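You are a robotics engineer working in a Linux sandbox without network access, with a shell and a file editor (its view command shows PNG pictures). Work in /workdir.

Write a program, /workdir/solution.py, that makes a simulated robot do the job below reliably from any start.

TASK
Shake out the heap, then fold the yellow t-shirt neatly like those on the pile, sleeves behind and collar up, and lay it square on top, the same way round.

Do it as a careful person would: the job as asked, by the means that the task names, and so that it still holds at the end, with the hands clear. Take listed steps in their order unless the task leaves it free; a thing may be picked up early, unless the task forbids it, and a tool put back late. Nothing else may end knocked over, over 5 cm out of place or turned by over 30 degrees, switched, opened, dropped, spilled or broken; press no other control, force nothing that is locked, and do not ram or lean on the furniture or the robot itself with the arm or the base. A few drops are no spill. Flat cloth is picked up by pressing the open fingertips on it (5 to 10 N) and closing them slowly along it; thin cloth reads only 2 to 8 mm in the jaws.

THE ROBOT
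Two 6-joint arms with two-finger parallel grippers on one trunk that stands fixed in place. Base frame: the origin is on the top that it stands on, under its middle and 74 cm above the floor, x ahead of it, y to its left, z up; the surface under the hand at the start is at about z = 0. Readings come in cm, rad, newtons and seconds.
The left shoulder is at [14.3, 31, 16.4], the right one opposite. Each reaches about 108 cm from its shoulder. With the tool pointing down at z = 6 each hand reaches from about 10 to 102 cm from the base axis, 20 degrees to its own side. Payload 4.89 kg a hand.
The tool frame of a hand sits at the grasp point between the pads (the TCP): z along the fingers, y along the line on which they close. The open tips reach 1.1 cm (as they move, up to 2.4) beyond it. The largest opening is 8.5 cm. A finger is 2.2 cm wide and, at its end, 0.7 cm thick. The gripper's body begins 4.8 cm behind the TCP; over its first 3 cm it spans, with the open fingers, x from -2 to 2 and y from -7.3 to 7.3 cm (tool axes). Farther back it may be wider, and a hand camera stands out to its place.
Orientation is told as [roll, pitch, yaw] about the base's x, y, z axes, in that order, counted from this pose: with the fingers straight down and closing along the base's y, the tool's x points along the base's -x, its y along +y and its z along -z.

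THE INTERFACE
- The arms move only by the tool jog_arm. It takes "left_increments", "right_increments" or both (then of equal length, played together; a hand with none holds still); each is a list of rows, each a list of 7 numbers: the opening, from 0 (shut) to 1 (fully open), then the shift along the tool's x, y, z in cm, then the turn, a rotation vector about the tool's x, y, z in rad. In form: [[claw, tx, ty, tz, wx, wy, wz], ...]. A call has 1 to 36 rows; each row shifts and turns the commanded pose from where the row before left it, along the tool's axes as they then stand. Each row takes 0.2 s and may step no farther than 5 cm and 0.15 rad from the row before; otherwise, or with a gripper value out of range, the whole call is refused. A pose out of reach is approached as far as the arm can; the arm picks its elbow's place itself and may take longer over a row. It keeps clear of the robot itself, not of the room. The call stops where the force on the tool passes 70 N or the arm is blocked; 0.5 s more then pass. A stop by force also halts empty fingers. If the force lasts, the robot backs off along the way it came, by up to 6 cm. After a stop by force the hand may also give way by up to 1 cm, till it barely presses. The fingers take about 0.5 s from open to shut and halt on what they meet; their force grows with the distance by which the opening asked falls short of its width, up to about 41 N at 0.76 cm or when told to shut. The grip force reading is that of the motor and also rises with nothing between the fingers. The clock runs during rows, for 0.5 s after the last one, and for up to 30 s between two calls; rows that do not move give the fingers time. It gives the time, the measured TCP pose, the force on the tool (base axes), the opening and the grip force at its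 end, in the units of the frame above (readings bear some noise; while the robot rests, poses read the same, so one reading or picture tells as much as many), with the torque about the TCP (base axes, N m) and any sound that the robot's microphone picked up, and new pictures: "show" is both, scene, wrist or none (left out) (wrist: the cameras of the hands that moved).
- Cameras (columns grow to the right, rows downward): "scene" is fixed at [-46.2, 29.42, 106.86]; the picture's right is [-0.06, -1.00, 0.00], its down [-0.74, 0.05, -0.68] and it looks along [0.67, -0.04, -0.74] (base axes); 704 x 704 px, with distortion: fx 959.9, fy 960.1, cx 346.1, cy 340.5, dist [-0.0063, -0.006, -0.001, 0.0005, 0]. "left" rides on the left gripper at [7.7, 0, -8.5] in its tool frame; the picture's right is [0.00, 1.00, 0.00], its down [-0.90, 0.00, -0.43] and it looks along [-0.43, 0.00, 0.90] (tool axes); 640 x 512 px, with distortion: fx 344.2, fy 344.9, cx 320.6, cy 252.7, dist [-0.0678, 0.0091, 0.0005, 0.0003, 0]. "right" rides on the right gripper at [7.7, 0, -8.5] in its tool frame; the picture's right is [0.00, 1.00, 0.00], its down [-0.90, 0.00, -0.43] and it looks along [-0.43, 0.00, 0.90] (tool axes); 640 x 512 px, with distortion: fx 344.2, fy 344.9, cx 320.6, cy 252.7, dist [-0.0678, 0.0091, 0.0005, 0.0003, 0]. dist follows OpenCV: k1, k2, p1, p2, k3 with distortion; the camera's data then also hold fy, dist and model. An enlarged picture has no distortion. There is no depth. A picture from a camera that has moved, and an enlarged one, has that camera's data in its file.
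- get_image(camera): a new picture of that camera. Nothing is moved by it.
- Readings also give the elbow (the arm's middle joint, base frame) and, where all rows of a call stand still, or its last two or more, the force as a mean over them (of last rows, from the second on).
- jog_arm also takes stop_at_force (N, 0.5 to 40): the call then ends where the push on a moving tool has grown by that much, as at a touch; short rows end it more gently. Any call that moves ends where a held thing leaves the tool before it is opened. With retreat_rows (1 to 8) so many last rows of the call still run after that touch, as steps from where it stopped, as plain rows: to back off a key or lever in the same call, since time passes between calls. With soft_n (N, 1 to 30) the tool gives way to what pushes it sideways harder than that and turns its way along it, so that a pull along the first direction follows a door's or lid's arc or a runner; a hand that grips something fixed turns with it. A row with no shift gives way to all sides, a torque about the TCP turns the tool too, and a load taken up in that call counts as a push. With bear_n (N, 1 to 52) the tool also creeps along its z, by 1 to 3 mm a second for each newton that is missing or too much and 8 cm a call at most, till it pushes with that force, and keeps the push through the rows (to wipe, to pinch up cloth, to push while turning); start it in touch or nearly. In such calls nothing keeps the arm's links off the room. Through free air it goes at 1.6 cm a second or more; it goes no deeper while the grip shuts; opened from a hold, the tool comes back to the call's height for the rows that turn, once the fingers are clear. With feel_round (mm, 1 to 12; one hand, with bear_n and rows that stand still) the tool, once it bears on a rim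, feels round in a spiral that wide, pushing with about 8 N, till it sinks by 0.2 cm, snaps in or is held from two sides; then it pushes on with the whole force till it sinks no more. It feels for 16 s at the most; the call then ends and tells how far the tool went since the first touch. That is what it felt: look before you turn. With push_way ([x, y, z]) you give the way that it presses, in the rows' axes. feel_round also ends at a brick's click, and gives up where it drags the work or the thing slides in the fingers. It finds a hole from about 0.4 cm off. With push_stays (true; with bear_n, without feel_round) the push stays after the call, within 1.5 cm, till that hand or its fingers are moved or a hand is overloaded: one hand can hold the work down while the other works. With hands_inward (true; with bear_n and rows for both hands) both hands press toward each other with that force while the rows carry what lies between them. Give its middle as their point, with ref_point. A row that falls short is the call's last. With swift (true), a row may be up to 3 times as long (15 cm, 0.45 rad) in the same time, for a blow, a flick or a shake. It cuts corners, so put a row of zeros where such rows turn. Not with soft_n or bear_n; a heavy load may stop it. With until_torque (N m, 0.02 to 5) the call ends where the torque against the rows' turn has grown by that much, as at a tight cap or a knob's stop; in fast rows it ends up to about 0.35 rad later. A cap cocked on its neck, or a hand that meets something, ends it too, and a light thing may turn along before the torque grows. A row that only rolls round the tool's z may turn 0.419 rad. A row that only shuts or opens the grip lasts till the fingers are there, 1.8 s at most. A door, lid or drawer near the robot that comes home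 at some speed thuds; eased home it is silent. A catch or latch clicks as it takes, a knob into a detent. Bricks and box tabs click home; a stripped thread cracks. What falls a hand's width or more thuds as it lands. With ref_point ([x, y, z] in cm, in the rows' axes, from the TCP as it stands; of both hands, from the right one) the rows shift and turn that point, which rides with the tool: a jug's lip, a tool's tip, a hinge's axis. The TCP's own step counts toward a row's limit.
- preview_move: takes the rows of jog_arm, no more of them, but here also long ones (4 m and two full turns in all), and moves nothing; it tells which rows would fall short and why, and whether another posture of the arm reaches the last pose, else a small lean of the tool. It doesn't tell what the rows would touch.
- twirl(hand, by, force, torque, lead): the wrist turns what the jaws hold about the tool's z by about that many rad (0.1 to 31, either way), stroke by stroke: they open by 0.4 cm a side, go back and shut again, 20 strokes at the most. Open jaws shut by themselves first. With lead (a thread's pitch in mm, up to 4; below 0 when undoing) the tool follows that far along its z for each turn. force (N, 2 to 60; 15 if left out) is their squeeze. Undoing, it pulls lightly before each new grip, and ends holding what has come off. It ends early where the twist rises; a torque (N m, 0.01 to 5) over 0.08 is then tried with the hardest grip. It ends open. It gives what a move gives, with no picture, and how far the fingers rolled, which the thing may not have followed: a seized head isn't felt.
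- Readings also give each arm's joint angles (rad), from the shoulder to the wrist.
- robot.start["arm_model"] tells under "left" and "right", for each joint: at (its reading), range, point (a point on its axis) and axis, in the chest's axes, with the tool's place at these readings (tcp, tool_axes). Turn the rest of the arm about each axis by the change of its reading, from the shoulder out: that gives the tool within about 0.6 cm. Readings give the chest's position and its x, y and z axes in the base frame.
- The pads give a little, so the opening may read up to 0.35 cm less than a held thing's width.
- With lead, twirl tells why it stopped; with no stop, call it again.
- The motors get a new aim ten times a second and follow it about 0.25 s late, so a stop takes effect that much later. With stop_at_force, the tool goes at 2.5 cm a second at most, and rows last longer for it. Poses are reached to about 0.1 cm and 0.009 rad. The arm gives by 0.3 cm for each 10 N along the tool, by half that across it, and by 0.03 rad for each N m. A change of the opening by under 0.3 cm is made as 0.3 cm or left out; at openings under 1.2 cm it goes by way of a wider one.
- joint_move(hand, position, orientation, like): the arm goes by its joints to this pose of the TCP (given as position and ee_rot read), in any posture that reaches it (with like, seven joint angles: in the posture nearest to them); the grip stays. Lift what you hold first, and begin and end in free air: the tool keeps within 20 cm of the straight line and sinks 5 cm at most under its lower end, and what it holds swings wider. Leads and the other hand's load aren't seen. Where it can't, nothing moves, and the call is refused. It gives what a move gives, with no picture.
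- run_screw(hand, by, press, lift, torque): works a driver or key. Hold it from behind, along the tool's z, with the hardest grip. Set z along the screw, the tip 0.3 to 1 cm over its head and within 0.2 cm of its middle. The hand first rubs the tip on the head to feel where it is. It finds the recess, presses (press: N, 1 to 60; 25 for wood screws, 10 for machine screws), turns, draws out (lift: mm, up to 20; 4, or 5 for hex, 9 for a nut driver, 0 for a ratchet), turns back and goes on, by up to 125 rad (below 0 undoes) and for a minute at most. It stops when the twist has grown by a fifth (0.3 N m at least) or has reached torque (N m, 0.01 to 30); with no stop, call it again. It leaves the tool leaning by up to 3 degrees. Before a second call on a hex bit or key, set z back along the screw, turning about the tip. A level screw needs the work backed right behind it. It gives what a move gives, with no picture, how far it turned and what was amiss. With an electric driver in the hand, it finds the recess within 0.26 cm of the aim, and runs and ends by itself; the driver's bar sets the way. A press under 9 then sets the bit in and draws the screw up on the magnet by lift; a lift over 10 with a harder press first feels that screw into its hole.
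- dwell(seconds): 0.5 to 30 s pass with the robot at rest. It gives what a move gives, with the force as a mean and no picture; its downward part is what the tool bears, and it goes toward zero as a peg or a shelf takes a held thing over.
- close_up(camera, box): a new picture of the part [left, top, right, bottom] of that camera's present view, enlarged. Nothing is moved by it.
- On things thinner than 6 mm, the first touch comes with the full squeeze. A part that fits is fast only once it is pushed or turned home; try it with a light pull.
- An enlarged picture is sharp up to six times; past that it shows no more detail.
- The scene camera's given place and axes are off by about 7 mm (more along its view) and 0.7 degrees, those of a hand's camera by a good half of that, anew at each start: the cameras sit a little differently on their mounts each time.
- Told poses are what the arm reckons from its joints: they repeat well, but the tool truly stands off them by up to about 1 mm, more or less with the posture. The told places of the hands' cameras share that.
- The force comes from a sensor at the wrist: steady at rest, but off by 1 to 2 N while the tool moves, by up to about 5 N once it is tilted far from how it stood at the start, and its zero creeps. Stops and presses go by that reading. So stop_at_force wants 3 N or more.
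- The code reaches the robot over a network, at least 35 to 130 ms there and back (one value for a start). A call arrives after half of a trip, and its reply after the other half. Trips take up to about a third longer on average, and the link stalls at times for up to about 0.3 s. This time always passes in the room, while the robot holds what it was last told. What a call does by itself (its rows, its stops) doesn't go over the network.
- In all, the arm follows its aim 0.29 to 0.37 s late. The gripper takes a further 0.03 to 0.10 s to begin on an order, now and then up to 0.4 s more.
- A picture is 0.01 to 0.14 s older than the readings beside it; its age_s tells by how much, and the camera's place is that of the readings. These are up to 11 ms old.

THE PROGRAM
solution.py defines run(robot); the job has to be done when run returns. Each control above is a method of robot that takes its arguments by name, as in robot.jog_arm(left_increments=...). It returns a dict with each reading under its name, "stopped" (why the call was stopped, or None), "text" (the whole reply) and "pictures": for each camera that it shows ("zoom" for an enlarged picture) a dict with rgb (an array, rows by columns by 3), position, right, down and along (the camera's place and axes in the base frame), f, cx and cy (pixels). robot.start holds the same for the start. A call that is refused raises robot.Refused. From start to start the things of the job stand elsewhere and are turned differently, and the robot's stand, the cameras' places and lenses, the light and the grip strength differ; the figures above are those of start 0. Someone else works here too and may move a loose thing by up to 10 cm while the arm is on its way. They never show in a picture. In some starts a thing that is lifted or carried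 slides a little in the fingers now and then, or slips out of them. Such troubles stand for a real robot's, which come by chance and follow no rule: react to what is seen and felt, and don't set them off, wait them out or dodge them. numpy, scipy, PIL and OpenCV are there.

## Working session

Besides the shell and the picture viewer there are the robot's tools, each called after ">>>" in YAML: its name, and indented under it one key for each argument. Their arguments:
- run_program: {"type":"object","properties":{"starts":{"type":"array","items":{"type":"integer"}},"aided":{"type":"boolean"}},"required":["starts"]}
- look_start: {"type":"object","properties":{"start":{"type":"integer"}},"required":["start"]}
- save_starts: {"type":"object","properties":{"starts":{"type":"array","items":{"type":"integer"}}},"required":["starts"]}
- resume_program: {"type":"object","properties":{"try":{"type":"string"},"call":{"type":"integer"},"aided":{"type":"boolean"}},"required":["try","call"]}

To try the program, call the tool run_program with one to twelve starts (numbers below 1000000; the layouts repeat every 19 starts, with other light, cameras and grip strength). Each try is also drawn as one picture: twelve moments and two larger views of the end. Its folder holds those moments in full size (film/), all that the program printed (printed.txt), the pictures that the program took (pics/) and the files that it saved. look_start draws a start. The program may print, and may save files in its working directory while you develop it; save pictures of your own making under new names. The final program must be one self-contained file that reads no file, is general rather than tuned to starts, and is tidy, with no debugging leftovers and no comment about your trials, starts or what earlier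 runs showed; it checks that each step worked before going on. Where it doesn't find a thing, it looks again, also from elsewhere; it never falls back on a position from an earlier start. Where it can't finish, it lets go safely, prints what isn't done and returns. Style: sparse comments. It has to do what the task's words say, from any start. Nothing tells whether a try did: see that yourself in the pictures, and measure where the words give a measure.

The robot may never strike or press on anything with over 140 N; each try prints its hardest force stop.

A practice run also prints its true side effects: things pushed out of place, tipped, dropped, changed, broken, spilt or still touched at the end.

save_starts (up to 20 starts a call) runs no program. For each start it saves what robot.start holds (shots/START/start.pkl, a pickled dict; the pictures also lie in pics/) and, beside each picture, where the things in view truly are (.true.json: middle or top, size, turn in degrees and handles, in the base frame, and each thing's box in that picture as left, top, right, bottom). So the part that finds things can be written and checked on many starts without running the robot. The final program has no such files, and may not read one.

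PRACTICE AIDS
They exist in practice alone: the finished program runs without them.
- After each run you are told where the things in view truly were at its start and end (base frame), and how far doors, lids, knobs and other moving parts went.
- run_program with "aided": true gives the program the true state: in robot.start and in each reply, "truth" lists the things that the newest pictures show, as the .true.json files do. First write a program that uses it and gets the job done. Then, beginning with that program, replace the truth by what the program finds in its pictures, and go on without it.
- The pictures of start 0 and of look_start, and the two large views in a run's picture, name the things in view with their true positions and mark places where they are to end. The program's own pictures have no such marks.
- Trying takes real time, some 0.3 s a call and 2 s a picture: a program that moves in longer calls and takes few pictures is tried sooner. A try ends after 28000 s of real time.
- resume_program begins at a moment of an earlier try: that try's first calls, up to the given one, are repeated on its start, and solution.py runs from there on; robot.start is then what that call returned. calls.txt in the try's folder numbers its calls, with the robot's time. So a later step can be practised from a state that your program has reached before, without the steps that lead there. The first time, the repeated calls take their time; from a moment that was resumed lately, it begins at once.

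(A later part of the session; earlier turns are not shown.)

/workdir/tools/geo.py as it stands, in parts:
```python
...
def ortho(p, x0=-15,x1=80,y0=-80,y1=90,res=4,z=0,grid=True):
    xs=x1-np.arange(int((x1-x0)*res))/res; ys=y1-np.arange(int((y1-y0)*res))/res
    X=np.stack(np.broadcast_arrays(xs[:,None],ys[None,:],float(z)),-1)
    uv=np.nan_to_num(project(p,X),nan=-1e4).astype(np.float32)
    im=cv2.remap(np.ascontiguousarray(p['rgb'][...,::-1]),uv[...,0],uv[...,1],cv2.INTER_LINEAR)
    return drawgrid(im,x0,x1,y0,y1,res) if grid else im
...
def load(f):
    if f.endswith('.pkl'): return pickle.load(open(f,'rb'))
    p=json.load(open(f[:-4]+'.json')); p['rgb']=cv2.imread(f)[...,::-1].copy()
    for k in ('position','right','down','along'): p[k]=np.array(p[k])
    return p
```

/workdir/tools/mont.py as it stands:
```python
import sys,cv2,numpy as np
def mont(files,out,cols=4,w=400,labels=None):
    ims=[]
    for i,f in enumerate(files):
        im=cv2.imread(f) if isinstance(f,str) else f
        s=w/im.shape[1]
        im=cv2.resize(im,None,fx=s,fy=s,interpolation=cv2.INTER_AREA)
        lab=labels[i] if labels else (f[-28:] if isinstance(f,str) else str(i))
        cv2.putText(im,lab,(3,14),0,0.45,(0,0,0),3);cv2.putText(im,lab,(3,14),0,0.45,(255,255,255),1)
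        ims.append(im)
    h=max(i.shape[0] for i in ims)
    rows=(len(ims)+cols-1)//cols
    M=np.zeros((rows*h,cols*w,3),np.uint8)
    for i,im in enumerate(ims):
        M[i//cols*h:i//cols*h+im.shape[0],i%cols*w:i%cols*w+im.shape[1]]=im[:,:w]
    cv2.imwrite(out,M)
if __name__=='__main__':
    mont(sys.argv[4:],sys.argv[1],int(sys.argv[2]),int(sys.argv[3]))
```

>>> run_program:
  starts: [14,17,11,10,13,1,6,8]
  aided: true

```text
start 14: the program ran to its end; ended at 104 s after 41 calls; force stops 0; side effects: none; picture: runs/006_start14/film.png
truly, at the start (base frame, cm): yellow t-shirt middle [30.5, 26.7, 3.5], its own corners (two of the hem, then the upper outer ends) [[22.4, 27.7, 0.2], [30.2, 29.0, 0.1], [31.4, 16.7, 0.1], [24.9, 34.4, 0.3]], the middle of its top edge [39.3, 20.8, 0.2], 17% lying open; folded blue t-shirt middle [14.9, -19.7, 5.2], turned -96.0 degrees; folded red t-shirt middle [15.0, -20.8, 3.1], turned -95.0 degrees
truly, at the end (base frame, cm): yellow t-shirt middle [49.0, 13.5, 0.8], its own corners (two of the hem, then the upper outer ends) [[37.7, 8.0, 0.6], [54.1, -14.7, 0.2], [31.3, -0.3, 0.3], [54.1, 41.5, 2.0]], the middle of its top edge [38.8, 27.0, 0.2], 56% lying open
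  truth H [[22.4, 27.7, 0.2], [30.2, 29.0, 0.1]] S [[31.4, 16.7, 0.1], [24.9, 34.4, 0.3]] N [39.3, 20.8, 0.2] open 0.17 top 12.8
    area 268
[65|10] top l[32.0, 31.9, 58.2] F[0.6, -0.4, 0.0] w8.51 r[30.9, 26.5, 9.4] F[0.0, -0.2, -0.1] w0.44
[130|14] up l[32.0, 31.9, 58.2] F[0.8, -0.4, -0.1] w8.51 r[47.9, 3.2, 66.1] F[-1.1, 0.1, -1.0] w0.44
[238|21] laid l[32.0, 31.9, 58.1] F[0.4, 0.1, 0.3] w8.51 r[50.9, -26.1, 3.7] F[-0.5, 1.2, 3.4] w0.44
    truth H [[46.8, -11.3, 0.2], [44.5, -15.2, 4.2]] S [[52.9, -5.5, 0.2], [37.9, -8.1, 0.1]] N [60.8, -3.3, 1.6] open 0.27 top 5.4
    area 454
   tip [44.2  0.2] L 27.0 yaw -75
[432|32] pinched l[45.0, -2.3, 2.6] F[1.1, 1.2, 7.4] w0.41 r[50.9, -26.1, 3.7] F[-0.3, 1.2, 3.7] w0.44
[493|39] up l[47.8, 2.7, 66.0] F[0.1, -0.4, -0.1] w0.41 r[35.0, -29.9, 44.9] F[0.1, 0.1, -0.3] w8.51
[548|46] laid l[51.0, 32.0, 3.4] F[0.8, 0.3, 0.4] w0.41 r[35.0, -29.9, 44.9] F[0.2, 0.3, -0.3] w8.51
    truth H [[53.7, 3.9, 0.6], [53.7, -17.6, 0.2]] S [[55.5, 5.3, 0.1], [49.0, 24.7, 0.7]] N [46.6, 19.1, 0.2] open 0.38 top 5.4
    area 656
   tip [ 53.8 -17.3] L 49.4 yaw 101
[823|61] pinched l[51.0, 32.0, 3.5] F[0.8, -0.1, 0.3] w0.41 r[53.4, -14.8, 2.6] F[0.6, -0.5, 7.0] w0.33
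[1012|69] up l[32.1, 31.9, 58.1] F[0.5, 0.2, -0.2] w8.51 r[48.0, 3.1, 66.0] F[-1.0, 0.8, -1.3] w0.3
[1146|75] laid l[32.2, 32.0, 58.0] F[0.3, 0.2, -0.1] w8.51 r[51.0, -25.9, 3.5] F[0.6, 0.5, 0.5] w0.3
    truth H [[50.4, -7.1, 0.2], [48.2, -26.8, 1.4]] S [[52.5, -0.6, 0.1], [44.6, 27.2, 1.4]] N [54.8, 20.9, 1.4] open 0.47 top 4.2
    area 786
   tip [44.  27.2] L 53.6 yaw -57
[1410|86] pinched l[45.5, 25.1, 2.6] F[-1.1, 0.5, 8.1] w0.41 r[51.0, -25.9, 3.4] F[0.1, 0.6, 0.8] w0.3
[1488|89] both up l[45.1, 34.0, 49.7] F[0.3, -0.1, -0.3] w0.41 r[45.0, -18.0, 50.0] F[-0.3, 0.6, -0.6] w0.3
[1516|90] stretch l[45.0, 34.9, 50.0] F[0.5, -0.9, -0.2] w0.41 r[45.0, -18.9, 50.0] F[0.1, 0.8, -0.5] w0.3
[1538|92] stretch l[45.0, 35.6, 50.0] F[0.0, -1.3, 0.0] w0.41 r[45.1, -19.6, 50.0] F[0.0, 1.2, -1.0] w0.3
[1551|93] stretch l[45.0, 36.4, 50.0] F[0.4, -2.2, -0.5] w0.41 r[45.0, -20.4, 50.0] F[0.0, 1.9, -0.4] w0.3
    truth H [[42.0, 4.3, 27.3], [43.4, -21.6, 46.7]] S [[46.6, -2.3, 15.9], [44.1, 37.9, 48.7]] N [46.1, 23.9, 25.8] open 0.16 top 49.5
[1606|99] laid l[55.0, 39.2, 3.5] F[-0.2, -1.1, 0.4] w0.41 r[54.8, -15.4, 3.5] F[0.1, 0.1, 0.0] w0.3
    truth H [[37.7, 8.0, 0.6], [54.1, -14.7, 0.2]] S [[31.3, -0.3, 0.3], [54.1, 41.5, 2.0]] N [38.8, 27.0, 0.2] open 0.56 top 3.0
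    area 939

start 17: the program ran to its end; ended at 97 s after 41 calls; force stops 1, the hardest at 97 N; side effects: none; picture: runs/006_start17/film.png
truly, at the start (base frame, cm): yellow t-shirt middle [31.5, 23.7, 3.5], its own corners (two of the hem, then the upper outer ends) [[23.6, 22.3, 0.2], [30.6, 25.8, 0.1], [35.3, 14.4, 0.1], [24.0, 29.5, 0.3]], the middle of its top edge [41.7, 20.6, 0.2], 17% lying open; folded blue t-shirt middle [15.7, -21.4, 5.2], turned -99.0 degrees
truly, at the end (base frame, cm): yellow t-shirt middle [45.6, 37.0, 2.4], its own corners (two of the hem, then the upper outer ends) [[39.3, 32.8, 0.2], [47.2, 37.6, 0.2], [41.3, 36.5, 4.4], [40.9, 37.7, 5.4]], the middle of its top edge [52.8, 43.7, 3.5], 20% lying open; folded blue t-shirt middle [15.7, -21.4, 5.2], turned -99.0 degrees
0.2] open 0.35 top 4.9
    area 608
   tip [ 61.8 -10.5] L 43.9 yaw -49
  tight 0.2 {'right': [array([60., -9., 12.])]}
stopped: stopped in row 7 (right hand): the arm was blocked; the commanded pose is now the measured one
  tight 0.3 {'right': [array([60., -9.,  3.])]}
stopped: stopped in row 3 (right hand): the force on the tool passed its limit at 97 N (the readings are from after the stop); the commanded pose is now the measured one
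[657|56] pinched l[51.2, 32.1, 3.6] F[-0.5, -0.7, 0.6] w0.52 r[58.8, -8.3, 15.9] F[-0.2, 0.1, 0.3] w0.0
[696|63] up l[32.0, 31.9, 57.9] F[-0.3, -0.1, -0.2] w8.52 r[47.9, 3.1, 65.9] F[-0.1, -0.4, 0.8] w0.0
[705|70] laid l[32.0, 31.9, 57.9] F[0.0, -0.1, -0.2] w8.52 r[50.7, -25.8, 3.4] F[-0.2, 0.2, 0.4] w0.0
    truth H [[50.2, -9.5, 0.2], [54.1, -9.6, 0.2]] S [[51.3, 13.8, 0.1], [52.3, 17.0, 0.5]] N [52.2, 34.2, 0.2] open 0.36 top 4.9
    area 604
   tip [50.3 34.3] L 60.3 yaw -63
[820|81] pinched l[51.5, 32.0, 2.7] F[-2.2, -0.4, 8.0] w0.64 r[50.7, -25.8, 3.4] F[-0.3, -0.1, 0.2] w0.0
[917|84] both up l[44.8, 37.2, 49.7] F[0.8, -0.5, -1.0] w0.64 r[44.9, -21.3, 50.0] F[-0.3, 0.0, 0.3] w0.0
  tight 1.0 {'left': [array([45., 38., 50.])], 'right': [array([ 45., -22.,  50.])]}
[947|85] stretch l[45.0, 38.2, 50.0] F[0.4, -0.6, -0.9] w0.64 r[45.1, -22.2, 50.0] F[-0.3, 0.5, 0.3] w0.0
  tight 0.6 {'left': [array([45., 39., 50.])], 'right': [array([ 45., -23.,  50.])]}
[977|86] stretch l[45.0, 38.9, 50.0] F[0.4, -0.6, -1.2] w0.64 r[45.0, -22.9, 50.0] F[0.4, 0.4, 0.5] w0.0
  tight 0.1 {'left': [array([45., 40., 50.])], 'right': [array([ 45., -24.,  50.])]}
[1003|87] stretch l[45.0, 39.7, 50.1] F[0.6, -0.6, -0.6] w0.64 r[45.0, -23.7, 50.1] F[-0.2, 0.1, -0.2] w0.0
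    truth H [[44.0, 33.9, 7.5], [52.0, 35.8, 5.7]] S [[43.7, 37.9, 30.2], [43.8, 39.8, 30.9]] N [44.6, 40.7, 47.2] open 0.08 top 51.4
  tight -0.9 {'left': [array([30., 40., 38.]), array([55., 43.,  4.])], 'right': [array([ 30., -24.,  38.]), array([ 55., -19.,   4.])]}
stopped: stopped in row 13 (left hand): the arm was blocked (forearm on something outside); the commanded pose is now the measured one
[1159|93] laid l[53.3, 42.1, 5.7] F[-3.0, -3.3, -1.9] w0.6 r[53.7, -18.8, 5.4] F[-0.2, -0.2, -0.1] w0.0
  tight -0.4 {'left': [array([53., 42., 14.]), array([42., 15., 54.])], 'right': [array([ 54., -19.,  13.]), array([ 35., -30.,  45.])]}
    truth H [[39.3, 32.8, 0.2], [47.2, 37.6, 0.2]] S [[41.3, 36.5, 4.4], [40.9, 37.7, 5.4]] N [52.8, 43.7, 3.5] open 0.2 top 6.9
    area 339

start 11: the program ran to its end; ended at 99 s after 41 calls; force stops 2, the hardest at 70 N; side effects: none; picture: runs/006_start11/film.png
truly, at the start (base frame, cm): yellow t-shirt middle [23.6, 17.2, 3.5], its own corners (two of the hem, then the upper outer ends) [[15.8, 19.3, 0.2], [23.6, 19.5, 0.1], [23.1, 7.2, 0.1], [19.2, 25.6, 0.3]], the middle of its top edge [31.5, 10.2, 0.2], 18% lying open; folded blue t-shirt middle [30.9, -27.8, 5.2], turned -96.0 degrees; folded red t-shirt middle [31.1, -28.9, 3.1], turned -95.0 degrees; folded grey t-shirt middle [31.7, -28.6, 1.0], turned -98.0 degrees
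truly, at the end (base frame, cm): yellow t-shirt middle [50.6, 4.4, 1.6], its own corners (two of the hem, then the upper outer ends) [[36.0, 2.5, 0.2], [44.9, 3.7, 2.9], [46.3, -8.0, 0.1], [52.8, 28.6, 1.9]], the middle of its top edge [44.1, 8.3, 0.1], 32% lying open; folded blue t-shirt middle [30.9, -27.8, 5.2], turned -96.0 degrees; folded red t-shirt middle [31.1, -28.9, 3.1], turned -95.0 degrees; folded grey t-shirt middle [31.7, -28.6, 1.0], turned -98.0 degrees
20] laid l[32.2, 32.0, 58.0] F[-0.3, -0.6, -0.2] w8.51 r[51.3, -26.1, 3.7] F[-0.1, 1.7, 4.4] w0.44
    truth H [[44.3, -13.7, 0.2], [48.3, -16.2, 4.0]] S [[51.0, -6.5, 0.1], [39.8, -6.7, 0.1]] N [59.9, -6.8, 0.1] open 0.24 top 7.2
    area 416
   tip [57.2 -2. ] L 24.8 yaw -112
stopped: stopped in row 14 (left hand): the force on the tool passed its limit at 70 N (the readings are from after the stop); the commanded pose is now the measured one
stopped: stopped in row 3 (left hand): the force on the tool passed its limit at 70 N (the readings are from after the stop); the commanded pose is now the measured one
[407|31] pinched l[56.0, -4.4, 11.8] F[-0.3, -0.2, 0.6] w0.0 r[51.3, -26.3, 3.8] F[0.2, 1.1, 3.3] w0.44
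[429|38] up l[47.9, 3.1, 65.9] F[-1.4, -0.7, -0.8] w0.0 r[35.0, -30.0, 45.0] F[0.7, -0.2, -0.3] w8.51
[437|45] laid l[50.9, 31.9, 3.4] F[0.1, 0.0, 0.6] w0.0 r[35.1, -30.0, 45.0] F[0.5, 0.0, 0.4] w8.51
    truth H [[44.3, -13.7, 0.1], [48.2, -15.4, 4.3]] S [[51.0, -6.5, 0.1], [39.7, -6.7, 0.1]] N [59.9, -6.8, 0.1] open 0.25 top 7.2
    area 429
   tip [ 53.5 -28. ] L 60.1 yaw 110
[507|55] pinched l[50.9, 31.9, 3.4] F[0.1, -0.5, 0.7] w0.0 r[52.7, -25.8, 3.2] F[1.4, 0.0, 8.3] w0.84
[595|63] up l[32.2, 32.2, 58.0] F[0.0, -0.4, -0.1] w8.51 r[48.3, 3.0, 66.0] F[-0.4, 0.8, 0.7] w0.68
[752|70] laid l[32.2, 32.2, 58.0] F[-0.3, -0.5, 0.2] w8.51 r[51.1, -25.8, 3.5] F[-0.2, 1.7, 5.1] w0.68
    truth H [[45.8, -5.8, 0.2], [49.7, -12.6, 4.1]] S [[52.2, -7.9, 0.1], [53.1, 3.2, 1.0]] N [53.9, -15.2, 0.2] open 0.24 top 6.1
    area 413
   tip [52.5  3. ] L 29.0 yaw -77
[1157|80] pinched l[53.2, 0.5, 2.6] F[1.3, -0.9, 6.7] w0.44 r[51.1, -25.9, 3.5] F[-0.1, 1.7, 5.1] w0.65
[1271|84] both up l[45.1, 21.6, 49.7] F[-0.2, -0.8, -0.1] w0.44 r[45.3, -5.6, 49.9] F[-0.3, -0.3, -0.4] w0.61
[1310|85] stretch l[45.0, 22.5, 50.0] F[-0.4, -0.7, -0.4] w0.44 r[45.0, -6.5, 50.0] F[0.3, 0.6, -0.1] w0.61
[1353|87] stretch l[45.0, 23.2, 50.0] F[-0.3, -1.1, -0.2] w0.44 r[45.0, -7.2, 50.0] F[-0.1, 0.7, -0.2] w0.61
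[1402|88] stretch l[45.0, 24.0, 50.0] F[-0.8, -1.3, 0.1] w0.44 r[45.0, -8.0, 50.0] F[0.1, 1.4, -0.5] w0.61
    truth H [[42.7, 1.1, 21.8], [45.9, 2.8, 35.8]] S [[49.5, -6.0, 24.7], [43.7, 26.2, 47.9]] N [48.3, 6.3, 30.2] open 0.13 top 50.0
[1552|93] laid l[54.9, 27.0, 3.5] F[0.3, -0.6, 0.8] w0.44 r[54.7, -2.9, 3.9] F[-2.4, -1.2, 7.2] w0.47
    truth H [[36.0, 2.5, 0.2], [44.9, 3.7, 2.9]] S [[46.3, -8.0, 0.1], [52.8, 28.6, 1.9]] N [44.1, 8.3, 0.1] open 0.32 top 5.5
    area 528

start 10: the program ran to its end; ended at 104 s after 41 calls; force stops 0; side effects: none; picture: runs/006_start10/film.png
truly, at the start (base frame, cm): yellow t-shirt middle [30.4, 20.0, 3.5], its own corners (two of the hem, then the upper outer ends) [[22.8, 17.1, 0.2], [29.1, 21.9, 0.1], [35.9, 11.6, 0.1], [21.9, 24.2, 0.3]], the middle of its top edge [41.0, 18.9, 0.2], 17% lying open; folded blue t-shirt middle [24.9, -22.9, 5.2], turned -99.0 degrees; folded red t-shirt middle [25.0, -24.2, 3.1], turned -98.0 degrees
truly, at the end (base frame, cm): yellow t-shirt middle [50.0, 11.6, 0.9], its own corners (two of the hem, then the upper outer ends) [[41.2, 5.4, 0.6], [54.6, -17.3, 2.1], [32.9, -1.3, 0.8], [54.8, 39.7, 1.5]], the middle of its top edge [39.8, 25.3, 0.2], 55% lying open; folded blue t-shirt middle [24.9, -22.9, 5.2], turned -99.0 degrees; folded red t-shirt middle [25.0, -24.2, 3.1], turned -98.0 degrees
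    truth H [[22.8, 17.1, 0.2], [29.1, 21.9, 0.1]] S [[35.9, 11.6, 0.1], [21.9, 24.2, 0.3]] N [41.0, 18.9, 0.2] open 0.17 top 12.8
    area 273
[54|10] top l[32.0, 31.9, 58.0] F[0.0, -0.5, 0.1] w8.53 r[30.7, 19.7, 9.6] F[0.4, 0.2, 0.6] w0.48
[114|14] up l[32.0, 31.9, 58.0] F[0.1, -0.6, -0.3] w8.53 r[47.8, 3.0, 66.0] F[0.4, 0.7, -1.3] w0.44
[220|21] laid l[32.0, 31.9, 58.0] F[0.5, -0.8, 0.2] w8.53 r[51.4, -25.8, 3.7] F[-0.2, 3.3, 7.9] w0.44
    truth H [[52.9, -11.8, 0.2], [46.7, -14.1, 3.0]] S [[57.2, -0.9, 0.1], [49.9, -4.6, 0.1]] N [56.3, -0.6, 1.9] open 0.24 top 4.9
    area 422
   tip [40.7 -0.8] L 27.2 yaw -44
[407|31] pinched l[42.5, -2.7, 2.7] F[1.1, 0.7, 6.6] w0.36 r[51.3, -25.8, 3.6] F[0.4, 2.5, 7.5] w0.44
[468|37] up l[48.0, 3.0, 66.0] F[-0.3, 0.0, 0.4] w0.36 r[35.0, -29.7, 44.8] F[0.4, 0.0, 0.4] w8.53
[520|43] laid l[51.2, 32.1, 3.6] F[0.2, -1.2, 0.7] w0.36 r[35.0, -29.8, 44.8] F[0.2, 0.7, 0.3] w8.53
    truth H [[54.7, 1.5, 0.3], [51.4, -18.2, 1.2]] S [[55.8, 8.3, 0.8], [49.3, 25.5, 0.1]] N [53.7, 21.2, 0.6] open 0.41 top 4.0
    area 693
   tip [ 51.2 -18. ] L 50.0 yaw 92
[711|58] pinched l[51.2, 32.1, 3.6] F[0.2, -0.9, 0.8] w0.36 r[51.1, -15.4, 2.6] F[-0.4, 0.4, 5.8] w0.36
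[881|65] up l[32.2, 31.8, 58.0] F[0.4, -0.4, 0.0] w8.53 r[48.0, 3.1, 66.0] F[0.2, 1.2, -1.8] w0.32
[1024|72] laid l[32.2, 31.9, 58.0] F[0.1, 0.1, 0.2] w8.53 r[51.4, -25.9, 3.4] F[0.2, 0.8, 0.4] w0.32
    truth H [[54.7, -4.5, 0.3], [48.8, -26.6, 2.2]] S [[57.0, 0.2, 0.4], [49.5, 26.9, 0.4]] N [55.4, 15.4, 0.7] open 0.48 top 3.5
    area 827
   tip [48.5 26. ] L 52.1 yaw -60
[1361|87] pinched l[49.9, 23.7, 2.6] F[-0.2, 0.1, 7.2] w0.4 r[51.4, -25.9, 3.5] F[-0.2, 1.1, 0.6] w0.32
[1445|90] both up l[45.0, 33.4, 49.8] F[-0.4, -0.6, -0.4] w0.4 r[45.1, -17.5, 50.0] F[0.4, 0.9, -1.3] w0.32
[1470|91] stretch l[45.0, 34.1, 50.0] F[-0.3, -0.6, -0.3] w0.4 r[45.1, -18.0, 50.0] F[0.2, 0.9, -0.7] w0.32
[1496|92] stretch l[45.0, 34.9, 50.0] F[0.1, -0.8, -0.6] w0.4 r[45.0, -18.8, 50.0] F[0.1, 2.2, -0.5] w0.32
[1520|94] stretch l[45.0, 35.6, 50.0] F[-0.3, -1.8, -0.1] w0.4 r[45.0, -19.6, 50.0] F[0.1, 2.6, -0.5] w0.32
    truth H [[44.8, 4.1, 27.6], [43.5, -21.4, 48.4]] S [[47.8, -2.2, 16.8], [44.2, 38.1, 47.4]] N [46.4, 23.6, 25.9] open 0.17 top 49.1
[1578|99] laid l[55.0, 38.5, 3.6] F[-0.5, -1.3, 0.5] w0.4 r[54.8, -14.7, 3.6] F[0.2, 1.3, -0.1] w0.32
    truth H [[41.2, 5.4, 0.6], [54.6, -17.3, 2.1]] S [[32.9, -1.3, 0.8], [54.8, 39.7, 1.5]] N [39.8, 25.3, 0.2] open 0.55 top 2.9
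    area 936

start 13: the program ran to its end; ended at 98 s after 41 calls; force stops 0; side effects: none; picture: runs/006_start13/film.png
truly, at the start (base frame, cm): yellow t-shirt middle [27.3, 17.5, 3.5], its own corners (two of the hem, then the upper outer ends) [[19.3, 17.4, 0.2], [26.7, 19.7, 0.1], [29.5, 7.7, 0.1], [20.8, 24.4, 0.3]], the middle of its top edge [36.9, 12.8, 0.2], 18% lying open; folded blue t-shirt middle [31.5, -23.2, 5.2], turned -86.0 degrees; folded red t-shirt middle [32.2, -23.5, 3.1], turned -85.0 degrees; folded grey t-shirt middle [32.7, -23.1, 1.0], turned -88.0 degrees
truly, at the end (base frame, cm): yellow t-shirt middle [42.4, 37.5, 2.1], its own corners (two of the hem, then the upper outer ends) [[35.1, 37.3, 0.4], [48.5, 32.5, 0.9], [38.3, 40.6, 0.1], [52.0, 38.0, 2.7]], the middle of its top edge [43.4, 45.4, 1.7], 25% lying open; folded blue t-shirt middle [31.5, -23.2, 5.2], turned -86.0 degrees; folded grey t-shirt middle [32.7, -23.1, 1.0], turned -88.0 degrees; folded red t-shirt middle [32.2, -23.5, 3.1], turned -85.0 degrees
] F[1.8, 0.7, 0.4] w0.45 r[35.1, -29.9, 45.0] F[-0.3, -0.1, 0.4] w8.53
[562|46] laid l[50.9, 31.9, 3.5] F[-0.2, -1.1, 1.8] w0.4 r[35.1, -29.9, 45.0] F[-1.1, 0.1, 0.5] w8.53
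    truth H [[52.6, 0.4, 0.9], [48.4, -17.6, 1.2]] S [[55.7, 0.1, 0.1], [52.6, 26.4, 1.3]] N [50.7, 19.6, 0.1] open 0.38 top 4.6
    area 653
   tip [ 47.7 -17.3] L 49.4 yaw 94
[805|59] pinched l[50.9, 31.8, 3.5] F[0.0, -1.5, 1.8] w0.4 r[47.5, -14.8, 2.7] F[-1.2, 0.8, 7.7] w0.0
[851|66] up l[32.1, 31.8, 58.0] F[1.1, 0.7, -0.4] w8.53 r[48.1, 2.9, 66.0] F[-0.4, 1.8, -1.0] w0.0
[862|73] laid l[32.1, 31.8, 58.0] F[0.5, 0.2, -0.1] w8.53 r[51.2, -25.7, 3.3] F[0.0, 0.0, 1.0] w0.0
    truth H [[52.4, 0.0, 0.8], [47.8, -17.9, 0.9]] S [[55.7, 0.1, 0.1], [52.4, 25.5, 1.4]] N [50.7, 19.5, 0.1] open 0.38 top 4.5
    area 650
   tip [48.7 33.8] L 59.9 yaw -70
[979|83] pinched l[49.6, 31.5, 2.7] F[2.1, 0.6, 7.2] w0.47 r[51.2, -25.7, 3.3] F[0.5, 0.4, 0.7] w0.0
[1070|86] both up l[45.1, 37.0, 49.7] F[0.5, 0.8, -1.0] w0.45 r[45.1, -21.2, 50.0] F[-0.7, 0.5, -0.4] w0.0
  tight 1.3 {'left': [array([45., 38., 50.])], 'right': [array([ 45., -22.,  50.])]}
[1097|87] stretch l[45.1, 37.9, 50.0] F[1.1, -0.4, -0.8] w0.45 r[45.0, -21.8, 50.0] F[-0.3, 0.8, 0.1] w0.0
  tight 0.8 {'left': [array([45., 39., 50.])], 'right': [array([ 45., -23.,  50.])]}
[1119|89] stretch l[45.0, 38.6, 50.0] F[1.3, 0.6, -0.5] w0.45 r[45.0, -22.6, 50.0] F[-0.5, 1.5, 0.2] w0.0
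  tight 0.3 {'left': [array([45., 39., 50.])], 'right': [array([ 45., -23.,  50.])]}
[1142|90] stretch l[45.0, 39.3, 50.1] F[1.2, 0.0, -0.9] w0.45 r[45.0, -23.4, 50.0] F[-0.1, 0.9, 0.3] w0.0
    truth H [[47.9, 38.1, 12.2], [48.4, 31.9, 0.6]] S [[47.7, 39.6, 8.4], [45.3, 37.0, 43.2]] N [43.5, 43.7, 34.3] open 0.1 top 50.3
  tight -0.7 {'left': [array([30., 39., 38.]), array([55., 42.,  4.])], 'right': [array([ 30., -23.,  38.]), array([ 55., -18.,   4.])]}
stopped: stopped in row 14 (left hand): the arm was blocked (forearm on something outside); the commanded pose is now the measured one
[1273|96] laid l[53.6, 42.1, 4.9] F[-0.4, -0.3, 0.0] w0.45 r[53.8, -18.6, 4.9] F[-0.1, -0.2, 0.0] w0.0
  tight -0.4 {'left': [array([54., 42., 13.]), array([42., 15., 54.])], 'right': [array([ 54., -19.,  13.]), array([ 35., -30.,  45.])]}
stopped: stopped in row 3 (left hand): the arm was blocked; the commanded pose is now the measured one
    truth H [[35.1, 37.3, 0.4], [48.5, 32.5, 0.9]] S [[38.3, 40.6, 0.1], [52.0, 38.0, 2.7]] N [43.4, 45.4, 1.7] open 0.25 top 6.1
    area 266

start 1: the program ran to its end; ended at 105 s after 41 calls; force stops 0; side effects: none; picture: runs/006_start1/film.png
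truly, at the start (base frame, cm): yellow t-shirt middle [30.3, 27.9, 3.5], its own corners (two of the hem, then the upper outer ends) [[22.6, 30.3, 0.2], [30.4, 30.2, 0.1], [29.4, 17.9, 0.1], [26.3, 36.4, 0.3]], the middle of its top edge [38.0, 20.5, 0.2], 17% lying open; folded blue t-shirt middle [18.0, -17.6, 5.2], turned -82.0 degrees; folded red t-shirt middle [18.7, -17.7, 3.1], turned -81.0 degrees; folded grey t-shirt middle [19.2, -17.0, 1.0], turned -83.0 degrees
truly, at the end (base frame, cm): yellow t-shirt middle [50.0, 12.4, 0.9], its own corners (two of the hem, then the upper outer ends) [[41.0, 6.3, 0.6], [54.2, -15.0, 1.1], [31.7, -1.1, 0.1], [52.9, 40.0, 1.4]], the middle of its top edge [40.6, 25.6, 0.2], 54% lying open; folded blue t-shirt middle [18.0, -17.6, 5.2], turned -82.0 degrees
h H [[22.6, 30.3, 0.2], [30.4, 30.2, 0.1]] S [[29.4, 17.9, 0.1], [26.3, 36.4, 0.3]] N [38.0, 20.5, 0.2] open 0.17 top 12.8
    area 268
[71|11] top l[32.1, 32.0, 58.0] F[-0.1, -0.2, 0.1] w8.51 r[30.3, 27.5, 9.5] F[0.6, 0.6, 0.9] w0.58
[133|15] up l[32.1, 32.0, 58.0] F[0.1, -0.2, 0.0] w8.51 r[48.1, 3.0, 66.0] F[-0.7, 0.5, -0.1] w0.51
[233|21] laid l[32.0, 32.0, 58.0] F[-0.1, -0.4, 0.3] w8.51 r[51.0, -25.9, 3.6] F[0.2, 2.9, 7.1] w0.51
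    truth H [[44.8, -12.4, 0.3], [49.5, -15.6, 3.3]] S [[56.5, -9.2, 0.1], [41.3, -5.6, 0.1]] N [60.1, -6.0, 0.5] open 0.23 top 6.7
    area 398
   tip [43.  -2.7] L 24.7 yaw -63
[406|31] pinched l[44.2, -4.9, 2.7] F[0.7, -0.9, 7.3] w0.51 r[51.0, -25.9, 3.6] F[0.4, 3.0, 7.5] w0.51
[468|37] up l[48.1, 2.9, 66.0] F[-0.3, 0.7, -0.7] w0.51 r[35.0, -29.9, 44.8] F[0.4, 1.1, 0.4] w8.51
[536|44] laid l[51.2, 31.8, 3.4] F[-0.5, -1.2, 2.0] w0.51 r[35.0, -29.9, 44.8] F[0.6, 0.7, 0.4] w8.51
    truth H [[55.7, 6.3, 0.6], [46.1, -17.3, 0.8]] S [[57.2, 1.1, 0.1], [50.7, 31.0, 0.2]] N [55.9, 18.7, 0.9] open 0.34 top 5.8
    area 596
   tip [ 45.8 -16.7] L 48.9 yaw 75
[886|59] pinched l[51.2, 31.8, 3.4] F[-0.3, -0.9, 2.1] w0.51 r[46.5, -14.2, 2.7] F[1.2, 0.8, 7.5] w0.35
[1040|66] up l[32.0, 31.7, 57.9] F[-0.4, -0.1, -0.3] w8.51 r[48.0, 3.0, 66.0] F[-1.2, 1.2, -0.1] w0.35
[1172|72] laid l[32.0, 31.7, 57.9] F[-0.5, 0.4, 0.2] w8.51 r[51.1, -25.8, 3.4] F[0.5, 1.1, 1.2] w0.32
    truth H [[49.8, -6.1, 0.7], [49.0, -25.7, 2.2]] S [[55.4, -3.3, 0.1], [50.9, 26.0, 0.8]] N [60.0, 11.1, 0.1] open 0.43 top 4.4
    area 717
   tip [49.2 26.2] L 52.2 yaw -60
[1523|87] pinched l[50.4, 24.0, 2.7] F[0.3, 0.3, 6.0] w0.38 r[51.1, -25.8, 3.4] F[0.3, 0.6, 1.0] w0.32
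[1554|90] both up l[45.3, 33.5, 49.7] F[-0.5, -0.4, -1.0] w0.38 r[45.0, -17.3, 49.9] F[0.1, 0.6, -0.3] w0.32
[1564|92] stretch l[45.0, 34.2, 50.1] F[0.1, -0.8, 0.2] w0.38 r[45.1, -18.1, 50.0] F[0.3, 1.1, 0.1] w0.32
[1575|93] stretch l[45.0, 34.9, 50.0] F[-0.5, -1.2, 0.4] w0.38 r[45.0, -18.8, 50.0] F[-0.1, 1.0, 0.7] w0.32
[1584|94] stretch l[45.0, 35.6, 50.0] F[0.0, -1.5, 0.2] w0.38 r[45.0, -19.6, 50.0] F[0.3, 2.7, -0.1] w0.32
    truth H [[44.8, 4.3, 27.5], [43.6, -20.5, 48.5]] S [[47.6, -2.3, 15.7], [44.7, 37.6, 47.3]] N [46.4, 23.7, 25.3] open 0.16 top 49.5
[1624|100] laid l[54.8, 38.6, 3.5] F[-0.1, -0.5, 1.0] w0.38 r[54.8, -14.6, 3.6] F[0.7, 1.5, 1.1] w0.32
    truth H [[41.0, 6.3, 0.6], [54.2, -15.0, 1.1]] S [[31.7, -1.1, 0.1], [52.9, 40.0, 1.4]] N [40.6, 25.6, 0.2] open 0.54 top 3.8
    area 913

start 6: the program ran to its end; ended at 113 s after 41 calls; force stops 0; side effects: none; picture: runs/006_start6/film.png
truly, at the start (base frame, cm): yellow t-shirt middle [27.6, 27.3, 3.5], its own corners (two of the hem, then the upper outer ends) [[19.6, 26.7, 0.2], [26.9, 29.5, 0.1], [30.6, 17.8, 0.1], [20.7, 33.8, 0.3]], the middle of its top edge [37.5, 23.4, 0.2], 17% lying open; folded blue t-shirt middle [18.9, -14.4, 5.2], turned -91.0 degrees; folded red t-shirt middle [19.2, -15.1, 3.1], turned -90.0 degrees; folded grey t-shirt middle [19.7, -14.7, 1.0], turned -93.0 degrees
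truly, at the end (base frame, cm): yellow t-shirt middle [48.6, 12.1, 1.2], its own corners (two of the hem, then the upper outer ends) [[38.0, 6.3, 1.3], [52.7, -14.9, 0.2], [32.8, -1.6, 0.1], [54.8, 40.1, 2.4]], the middle of its top edge [40.9, 24.9, 0.3], 50% lying open
19.6, 26.7, 0.2], [26.9, 29.5, 0.1]] S [[30.6, 17.8, 0.1], [20.7, 33.8, 0.3]] N [37.5, 23.4, 0.2] open 0.17 top 12.7
    area 264
[113|15] top l[32.0, 32.0, 58.0] F[0.4, -0.2, 0.8] w8.52 r[28.4, 26.7, 9.3] F[-0.2, 0.0, 0.2] w0.68
[174|19] up l[32.0, 32.0, 58.0] F[0.1, -0.4, 1.2] w8.52 r[48.1, 2.9, 66.0] F[3.2, -2.1, -1.9] w0.64
[268|25] laid l[32.0, 32.0, 58.0] F[0.0, 0.4, 0.5] w8.52 r[51.1, -26.0, 3.6] F[-0.3, 2.1, 5.1] w0.68
    truth H [[50.4, -12.1, 0.2], [44.5, -15.5, 4.5]] S [[51.8, -8.7, 0.1], [41.3, -10.0, 0.1]] N [57.6, -1.9, 1.2] open 0.24 top 5.7
    area 411
   tip [41.2 -0.5] L 27.3 yaw -63
[506|41] pinched l[42.3, -2.8, 2.7] F[-1.4, 0.7, 7.9] w0.4 r[51.1, -26.0, 3.6] F[-0.1, 1.6, 4.8] w0.68
[565|47] up l[48.2, 3.0, 65.9] F[0.9, 0.7, 0.7] w0.4 r[35.1, -29.7, 44.9] F[-0.5, 0.3, -0.3] w8.48
[664|53] laid l[51.1, 32.0, 3.5] F[-0.6, -0.2, 1.8] w0.4 r[35.1, -29.7, 45.0] F[-0.3, 0.2, -0.5] w8.48
    truth H [[55.5, 4.1, 0.2], [48.9, -15.8, 0.2]] S [[54.5, 8.4, 0.1], [45.2, 25.3, 0.6]] N [52.5, 23.3, 0.2] open 0.36 top 6.1
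    area 619
   tip [ 48.2 -15.8] L 47.9 yaw 72
[1132|72] pinched l[51.1, 32.0, 3.5] F[0.2, -0.1, 1.5] w0.4 r[49.1, -13.4, 2.7] F[0.0, -0.5, 7.4] w0.24
[1272|79] up l[31.9, 31.8, 57.9] F[0.0, -0.3, 0.5] w8.52 r[48.0, 3.1, 66.0] F[2.7, -2.1, -2.9] w0.24
[1421|85] laid l[31.9, 31.8, 57.9] F[0.1, -0.2, 0.5] w8.52 r[51.0, -26.0, 3.5] F[-0.4, 0.2, -0.2] w0.24
    truth H [[45.5, -4.3, 0.4], [48.2, -25.0, 0.3]] S [[52.0, -0.3, 0.1], [43.9, 25.4, 1.1]] N [58.0, 18.0, 0.7] open 0.44 top 4.4
    area 730
   tip [43.3 25.2] L 51.7 yaw -52
[1566|96] pinched l[44.9, 23.1, 2.6] F[0.2, 1.4, 6.5] w0.36 r[51.1, -25.9, 3.5] F[-0.3, 0.3, 0.3] w0.24
[1590|99] both up l[45.1, 33.2, 49.8] F[0.1, -0.1, 0.1] w0.36 r[44.9, -17.3, 50.0] F[0.5, -1.0, -1.6] w0.24
[1598|101] stretch l[45.0, 33.9, 50.0] F[0.6, -0.4, 0.6] w0.36 r[45.1, -17.9, 50.0] F[0.2, 0.3, -1.3] w0.24
[1605|102] stretch l[45.0, 34.7, 50.0] F[-0.1, -0.9, 0.3] w0.36 r[45.0, -18.7, 50.0] F[0.3, 0.6, -0.8] w0.24
[1611|103] stretch l[45.0, 35.4, 50.1] F[0.1, -1.1, 0.6] w0.36 r[45.0, -19.5, 50.0] F[0.3, 0.9, -1.1] w0.24
    truth H [[40.7, 3.1, 27.6], [43.2, -19.1, 45.7]] S [[48.1, -2.9, 16.2], [44.1, 37.3, 48.3]] N [47.3, 23.3, 25.4] open 0.19 top 49.1
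[1647|108] laid l[55.0, 38.6, 3.6] F[-0.9, -0.5, 1.1] w0.36 r[54.9, -14.3, 3.6] F[-0.6, 0.5, -0.2] w0.24
    truth H [[38.0, 6.3, 1.3], [52.7, -14.9, 0.2]] S [[32.8, -1.6, 0.1], [54.8, 40.1, 2.4]] N [40.9, 24.9, 0.3] open 0.5 top 3.8
    area 843

start 8: the program ran to its end; ended at 105 s after 41 calls; force stops 0; side effects: none; picture: runs/006_start8/film.png
truly, at the start (base frame, cm): yellow t-shirt middle [26.0, 28.6, 3.5], its own corners (two of the hem, then the upper outer ends) [[18.2, 30.8, 0.2], [26.0, 30.9, 0.1], [25.4, 18.6, 0.1], [21.7, 37.0, 0.3]], the middle of its top edge [33.9, 21.5, 0.2], 17% lying open; folded blue t-shirt middle [22.2, -19.1, 5.2], turned -75.0 degrees; folded red t-shirt middle [22.9, -19.2, 3.1], turned -74.0 degrees; folded grey t-shirt middle [23.3, -18.4, 1.0], turned -76.0 degrees
truly, at the end (base frame, cm): yellow t-shirt middle [49.5, 12.5, 0.8], its own corners (two of the hem, then the upper outer ends) [[39.8, 7.0, 1.2], [54.4, -16.3, 0.5], [32.0, -1.6, 0.2], [53.5, 40.4, 1.7]], the middle of its top edge [38.7, 25.7, 0.3], 55% lying open; folded blue t-shirt middle [22.2, -19.1, 5.2], turned -75.0 degrees; folded red t-shirt middle [22.9, -19.2, 3.1], turned -74.0 degrees
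] N [33.9, 21.5, 0.2] open 0.17 top 12.8
    area 261
  tight -0.2 {'right': [array([26., 28., 18.]), array([26., 28., 10.])]}
[57|11] top l[32.0, 32.0, 58.0] F[0.1, -0.3, -0.4] w8.52 r[26.0, 28.1, 9.6] F[-0.2, 0.0, 0.0] w0.48
[125|15] up l[32.0, 32.0, 58.0] F[0.3, -0.2, -0.1] w8.52 r[48.0, 3.1, 66.1] F[-0.3, 0.4, -0.1] w0.48
[233|22] laid l[32.0, 32.0, 58.0] F[0.1, -0.3, -0.2] w8.52 r[50.9, -26.0, 3.5] F[-0.3, 1.7, 4.4] w0.45
    truth H [[44.3, -13.2, 1.2], [49.9, -14.9, 2.8]] S [[56.5, -6.7, 0.1], [40.0, -5.2, 0.2]] N [59.8, -6.2, 0.5] open 0.23 top 6.2
    area 380
   tip [41.5 -3. ] L 24.9 yaw -62
[428|33] pinched l[42.7, -5.3, 2.9] F[1.0, 0.3, 6.8] w0.39 r[50.9, -26.0, 3.5] F[-0.1, 1.5, 4.5] w0.45
[489|39] up l[48.1, 3.0, 66.0] F[1.7, 0.1, -1.9] w0.39 r[35.1, -29.8, 45.0] F[0.0, -0.2, -0.2] w8.52
[545|46] laid l[51.1, 31.8, 3.5] F[-0.3, -1.5, 3.0] w0.39 r[35.1, -29.8, 45.0] F[0.3, 0.2, -0.3] w8.52
    truth H [[56.3, 1.8, 0.5], [48.2, -14.8, 1.1]] S [[53.9, 0.0, 0.1], [47.0, 29.9, 1.1]] N [52.9, 20.6, 0.1] open 0.32 top 7.4
    area 528
   tip [ 47.5 -14.3] L 46.5 yaw 79
[882|62] pinched l[51.1, 31.8, 3.5] F[0.0, -1.3, 2.7] w0.39 r[48.0, -11.8, 2.6] F[0.4, 0.1, 7.1] w0.33
[1058|70] up l[32.2, 32.1, 57.9] F[0.3, -0.3, -0.1] w8.52 r[48.0, 3.0, 66.0] F[-0.4, 0.4, 0.1] w0.33
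[1195|76] laid l[32.2, 32.1, 57.9] F[-0.1, -0.4, -0.1] w8.52 r[51.2, -25.8, 3.5] F[-0.2, 0.5, 0.9] w0.33
    truth H [[51.5, -4.2, 0.2], [48.8, -27.4, 1.3]] S [[52.1, 2.2, 0.1], [49.4, 27.2, 1.3]] N [52.3, 18.0, 0.2] open 0.44 top 3.3
    area 743
   tip [48.2 26.7] L 52.7 yaw -58
[1505|87] pinched l[49.6, 24.6, 2.6] F[0.8, -0.1, 7.9] w0.36 r[51.2, -25.8, 3.5] F[0.0, 0.5, 0.5] w0.33
[1567|90] both up l[44.9, 33.6, 49.7] F[0.9, -0.5, -0.7] w0.36 r[45.0, -17.6, 50.0] F[-0.2, 0.1, -0.2] w0.27
[1576|92] stretch l[45.1, 34.5, 50.0] F[0.4, -0.9, -0.4] w0.36 r[45.0, -18.5, 50.0] F[-0.4, 0.7, 0.2] w0.27
[1587|93] stretch l[45.0, 35.2, 50.0] F[0.2, -1.1, -0.3] w0.36 r[45.0, -19.2, 50.0] F[-0.6, 1.3, -0.1] w0.27
[1600|94] stretch l[45.0, 35.9, 50.0] F[0.5, -2.2, -0.6] w0.36 r[45.0, -20.0, 50.0] F[-0.1, 1.8, 0.0] w0.27
    truth H [[44.0, 4.0, 27.5], [44.3, -22.2, 47.5]] S [[46.3, -3.0, 15.9], [44.3, 37.6, 48.1]] N [46.7, 23.4, 25.5] open 0.17 top 49.5
[1641|100] laid l[55.0, 39.0, 3.6] F[0.0, -1.5, 0.8] w0.36 r[55.0, -15.2, 3.5] F[-0.5, 0.9, 0.8] w0.27
    truth H [[39.8, 7.0, 1.2], [54.4, -16.3, 0.5]] S [[32.0, -1.6, 0.2], [53.5, 40.4, 1.7]] N [38.7, 25.7, 0.3] open 0.55 top 2.8
    area 937
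```

```bash
cd /workdir; for d in runs/006_*; do echo $d $(stat -c %y $d/v01*.png | cut -c12-19) $(stat -c %y $d/film.png | cut -c12-19); done
```

```text
runs/006_start1 05:45:56 00:00:00
runs/006_start10 05:45:28 00:00:00
runs/006_start11 05:45:31 00:00:00
runs/006_start13 05:45:32 00:00:00
runs/006_start14 05:45:29 00:00:00
runs/006_start17 05:45:26 00:00:00
runs/006_start6 05:46:00 00:00:00
runs/006_start8 05:45:27 00:00:00
```

```bash
cd /workdir; python3 tools/mont.py view/m.png 4 480 runs/006_start{14,10,8}/v0[2-5]*.png runs/006_start11/v02*.png runs/006_start17/v03*.png runs/006_start13/v03*.png runs/006_start6/v05*.png
cat > /tmp/a.py <<'E'
import sys; sys.path.insert(0,'/workdir/tools')
from geo import *; from mont import mont
ims=[ortho(load(f'runs/006_start{s}/v05_spread.pkl'),25,65,-22,48,12,z=1) for s in (14,10,1,8)]
mont(ims,'view/m2.png',2,840)
E
python3 /tmp/a.py
```

```text
(no output)
```

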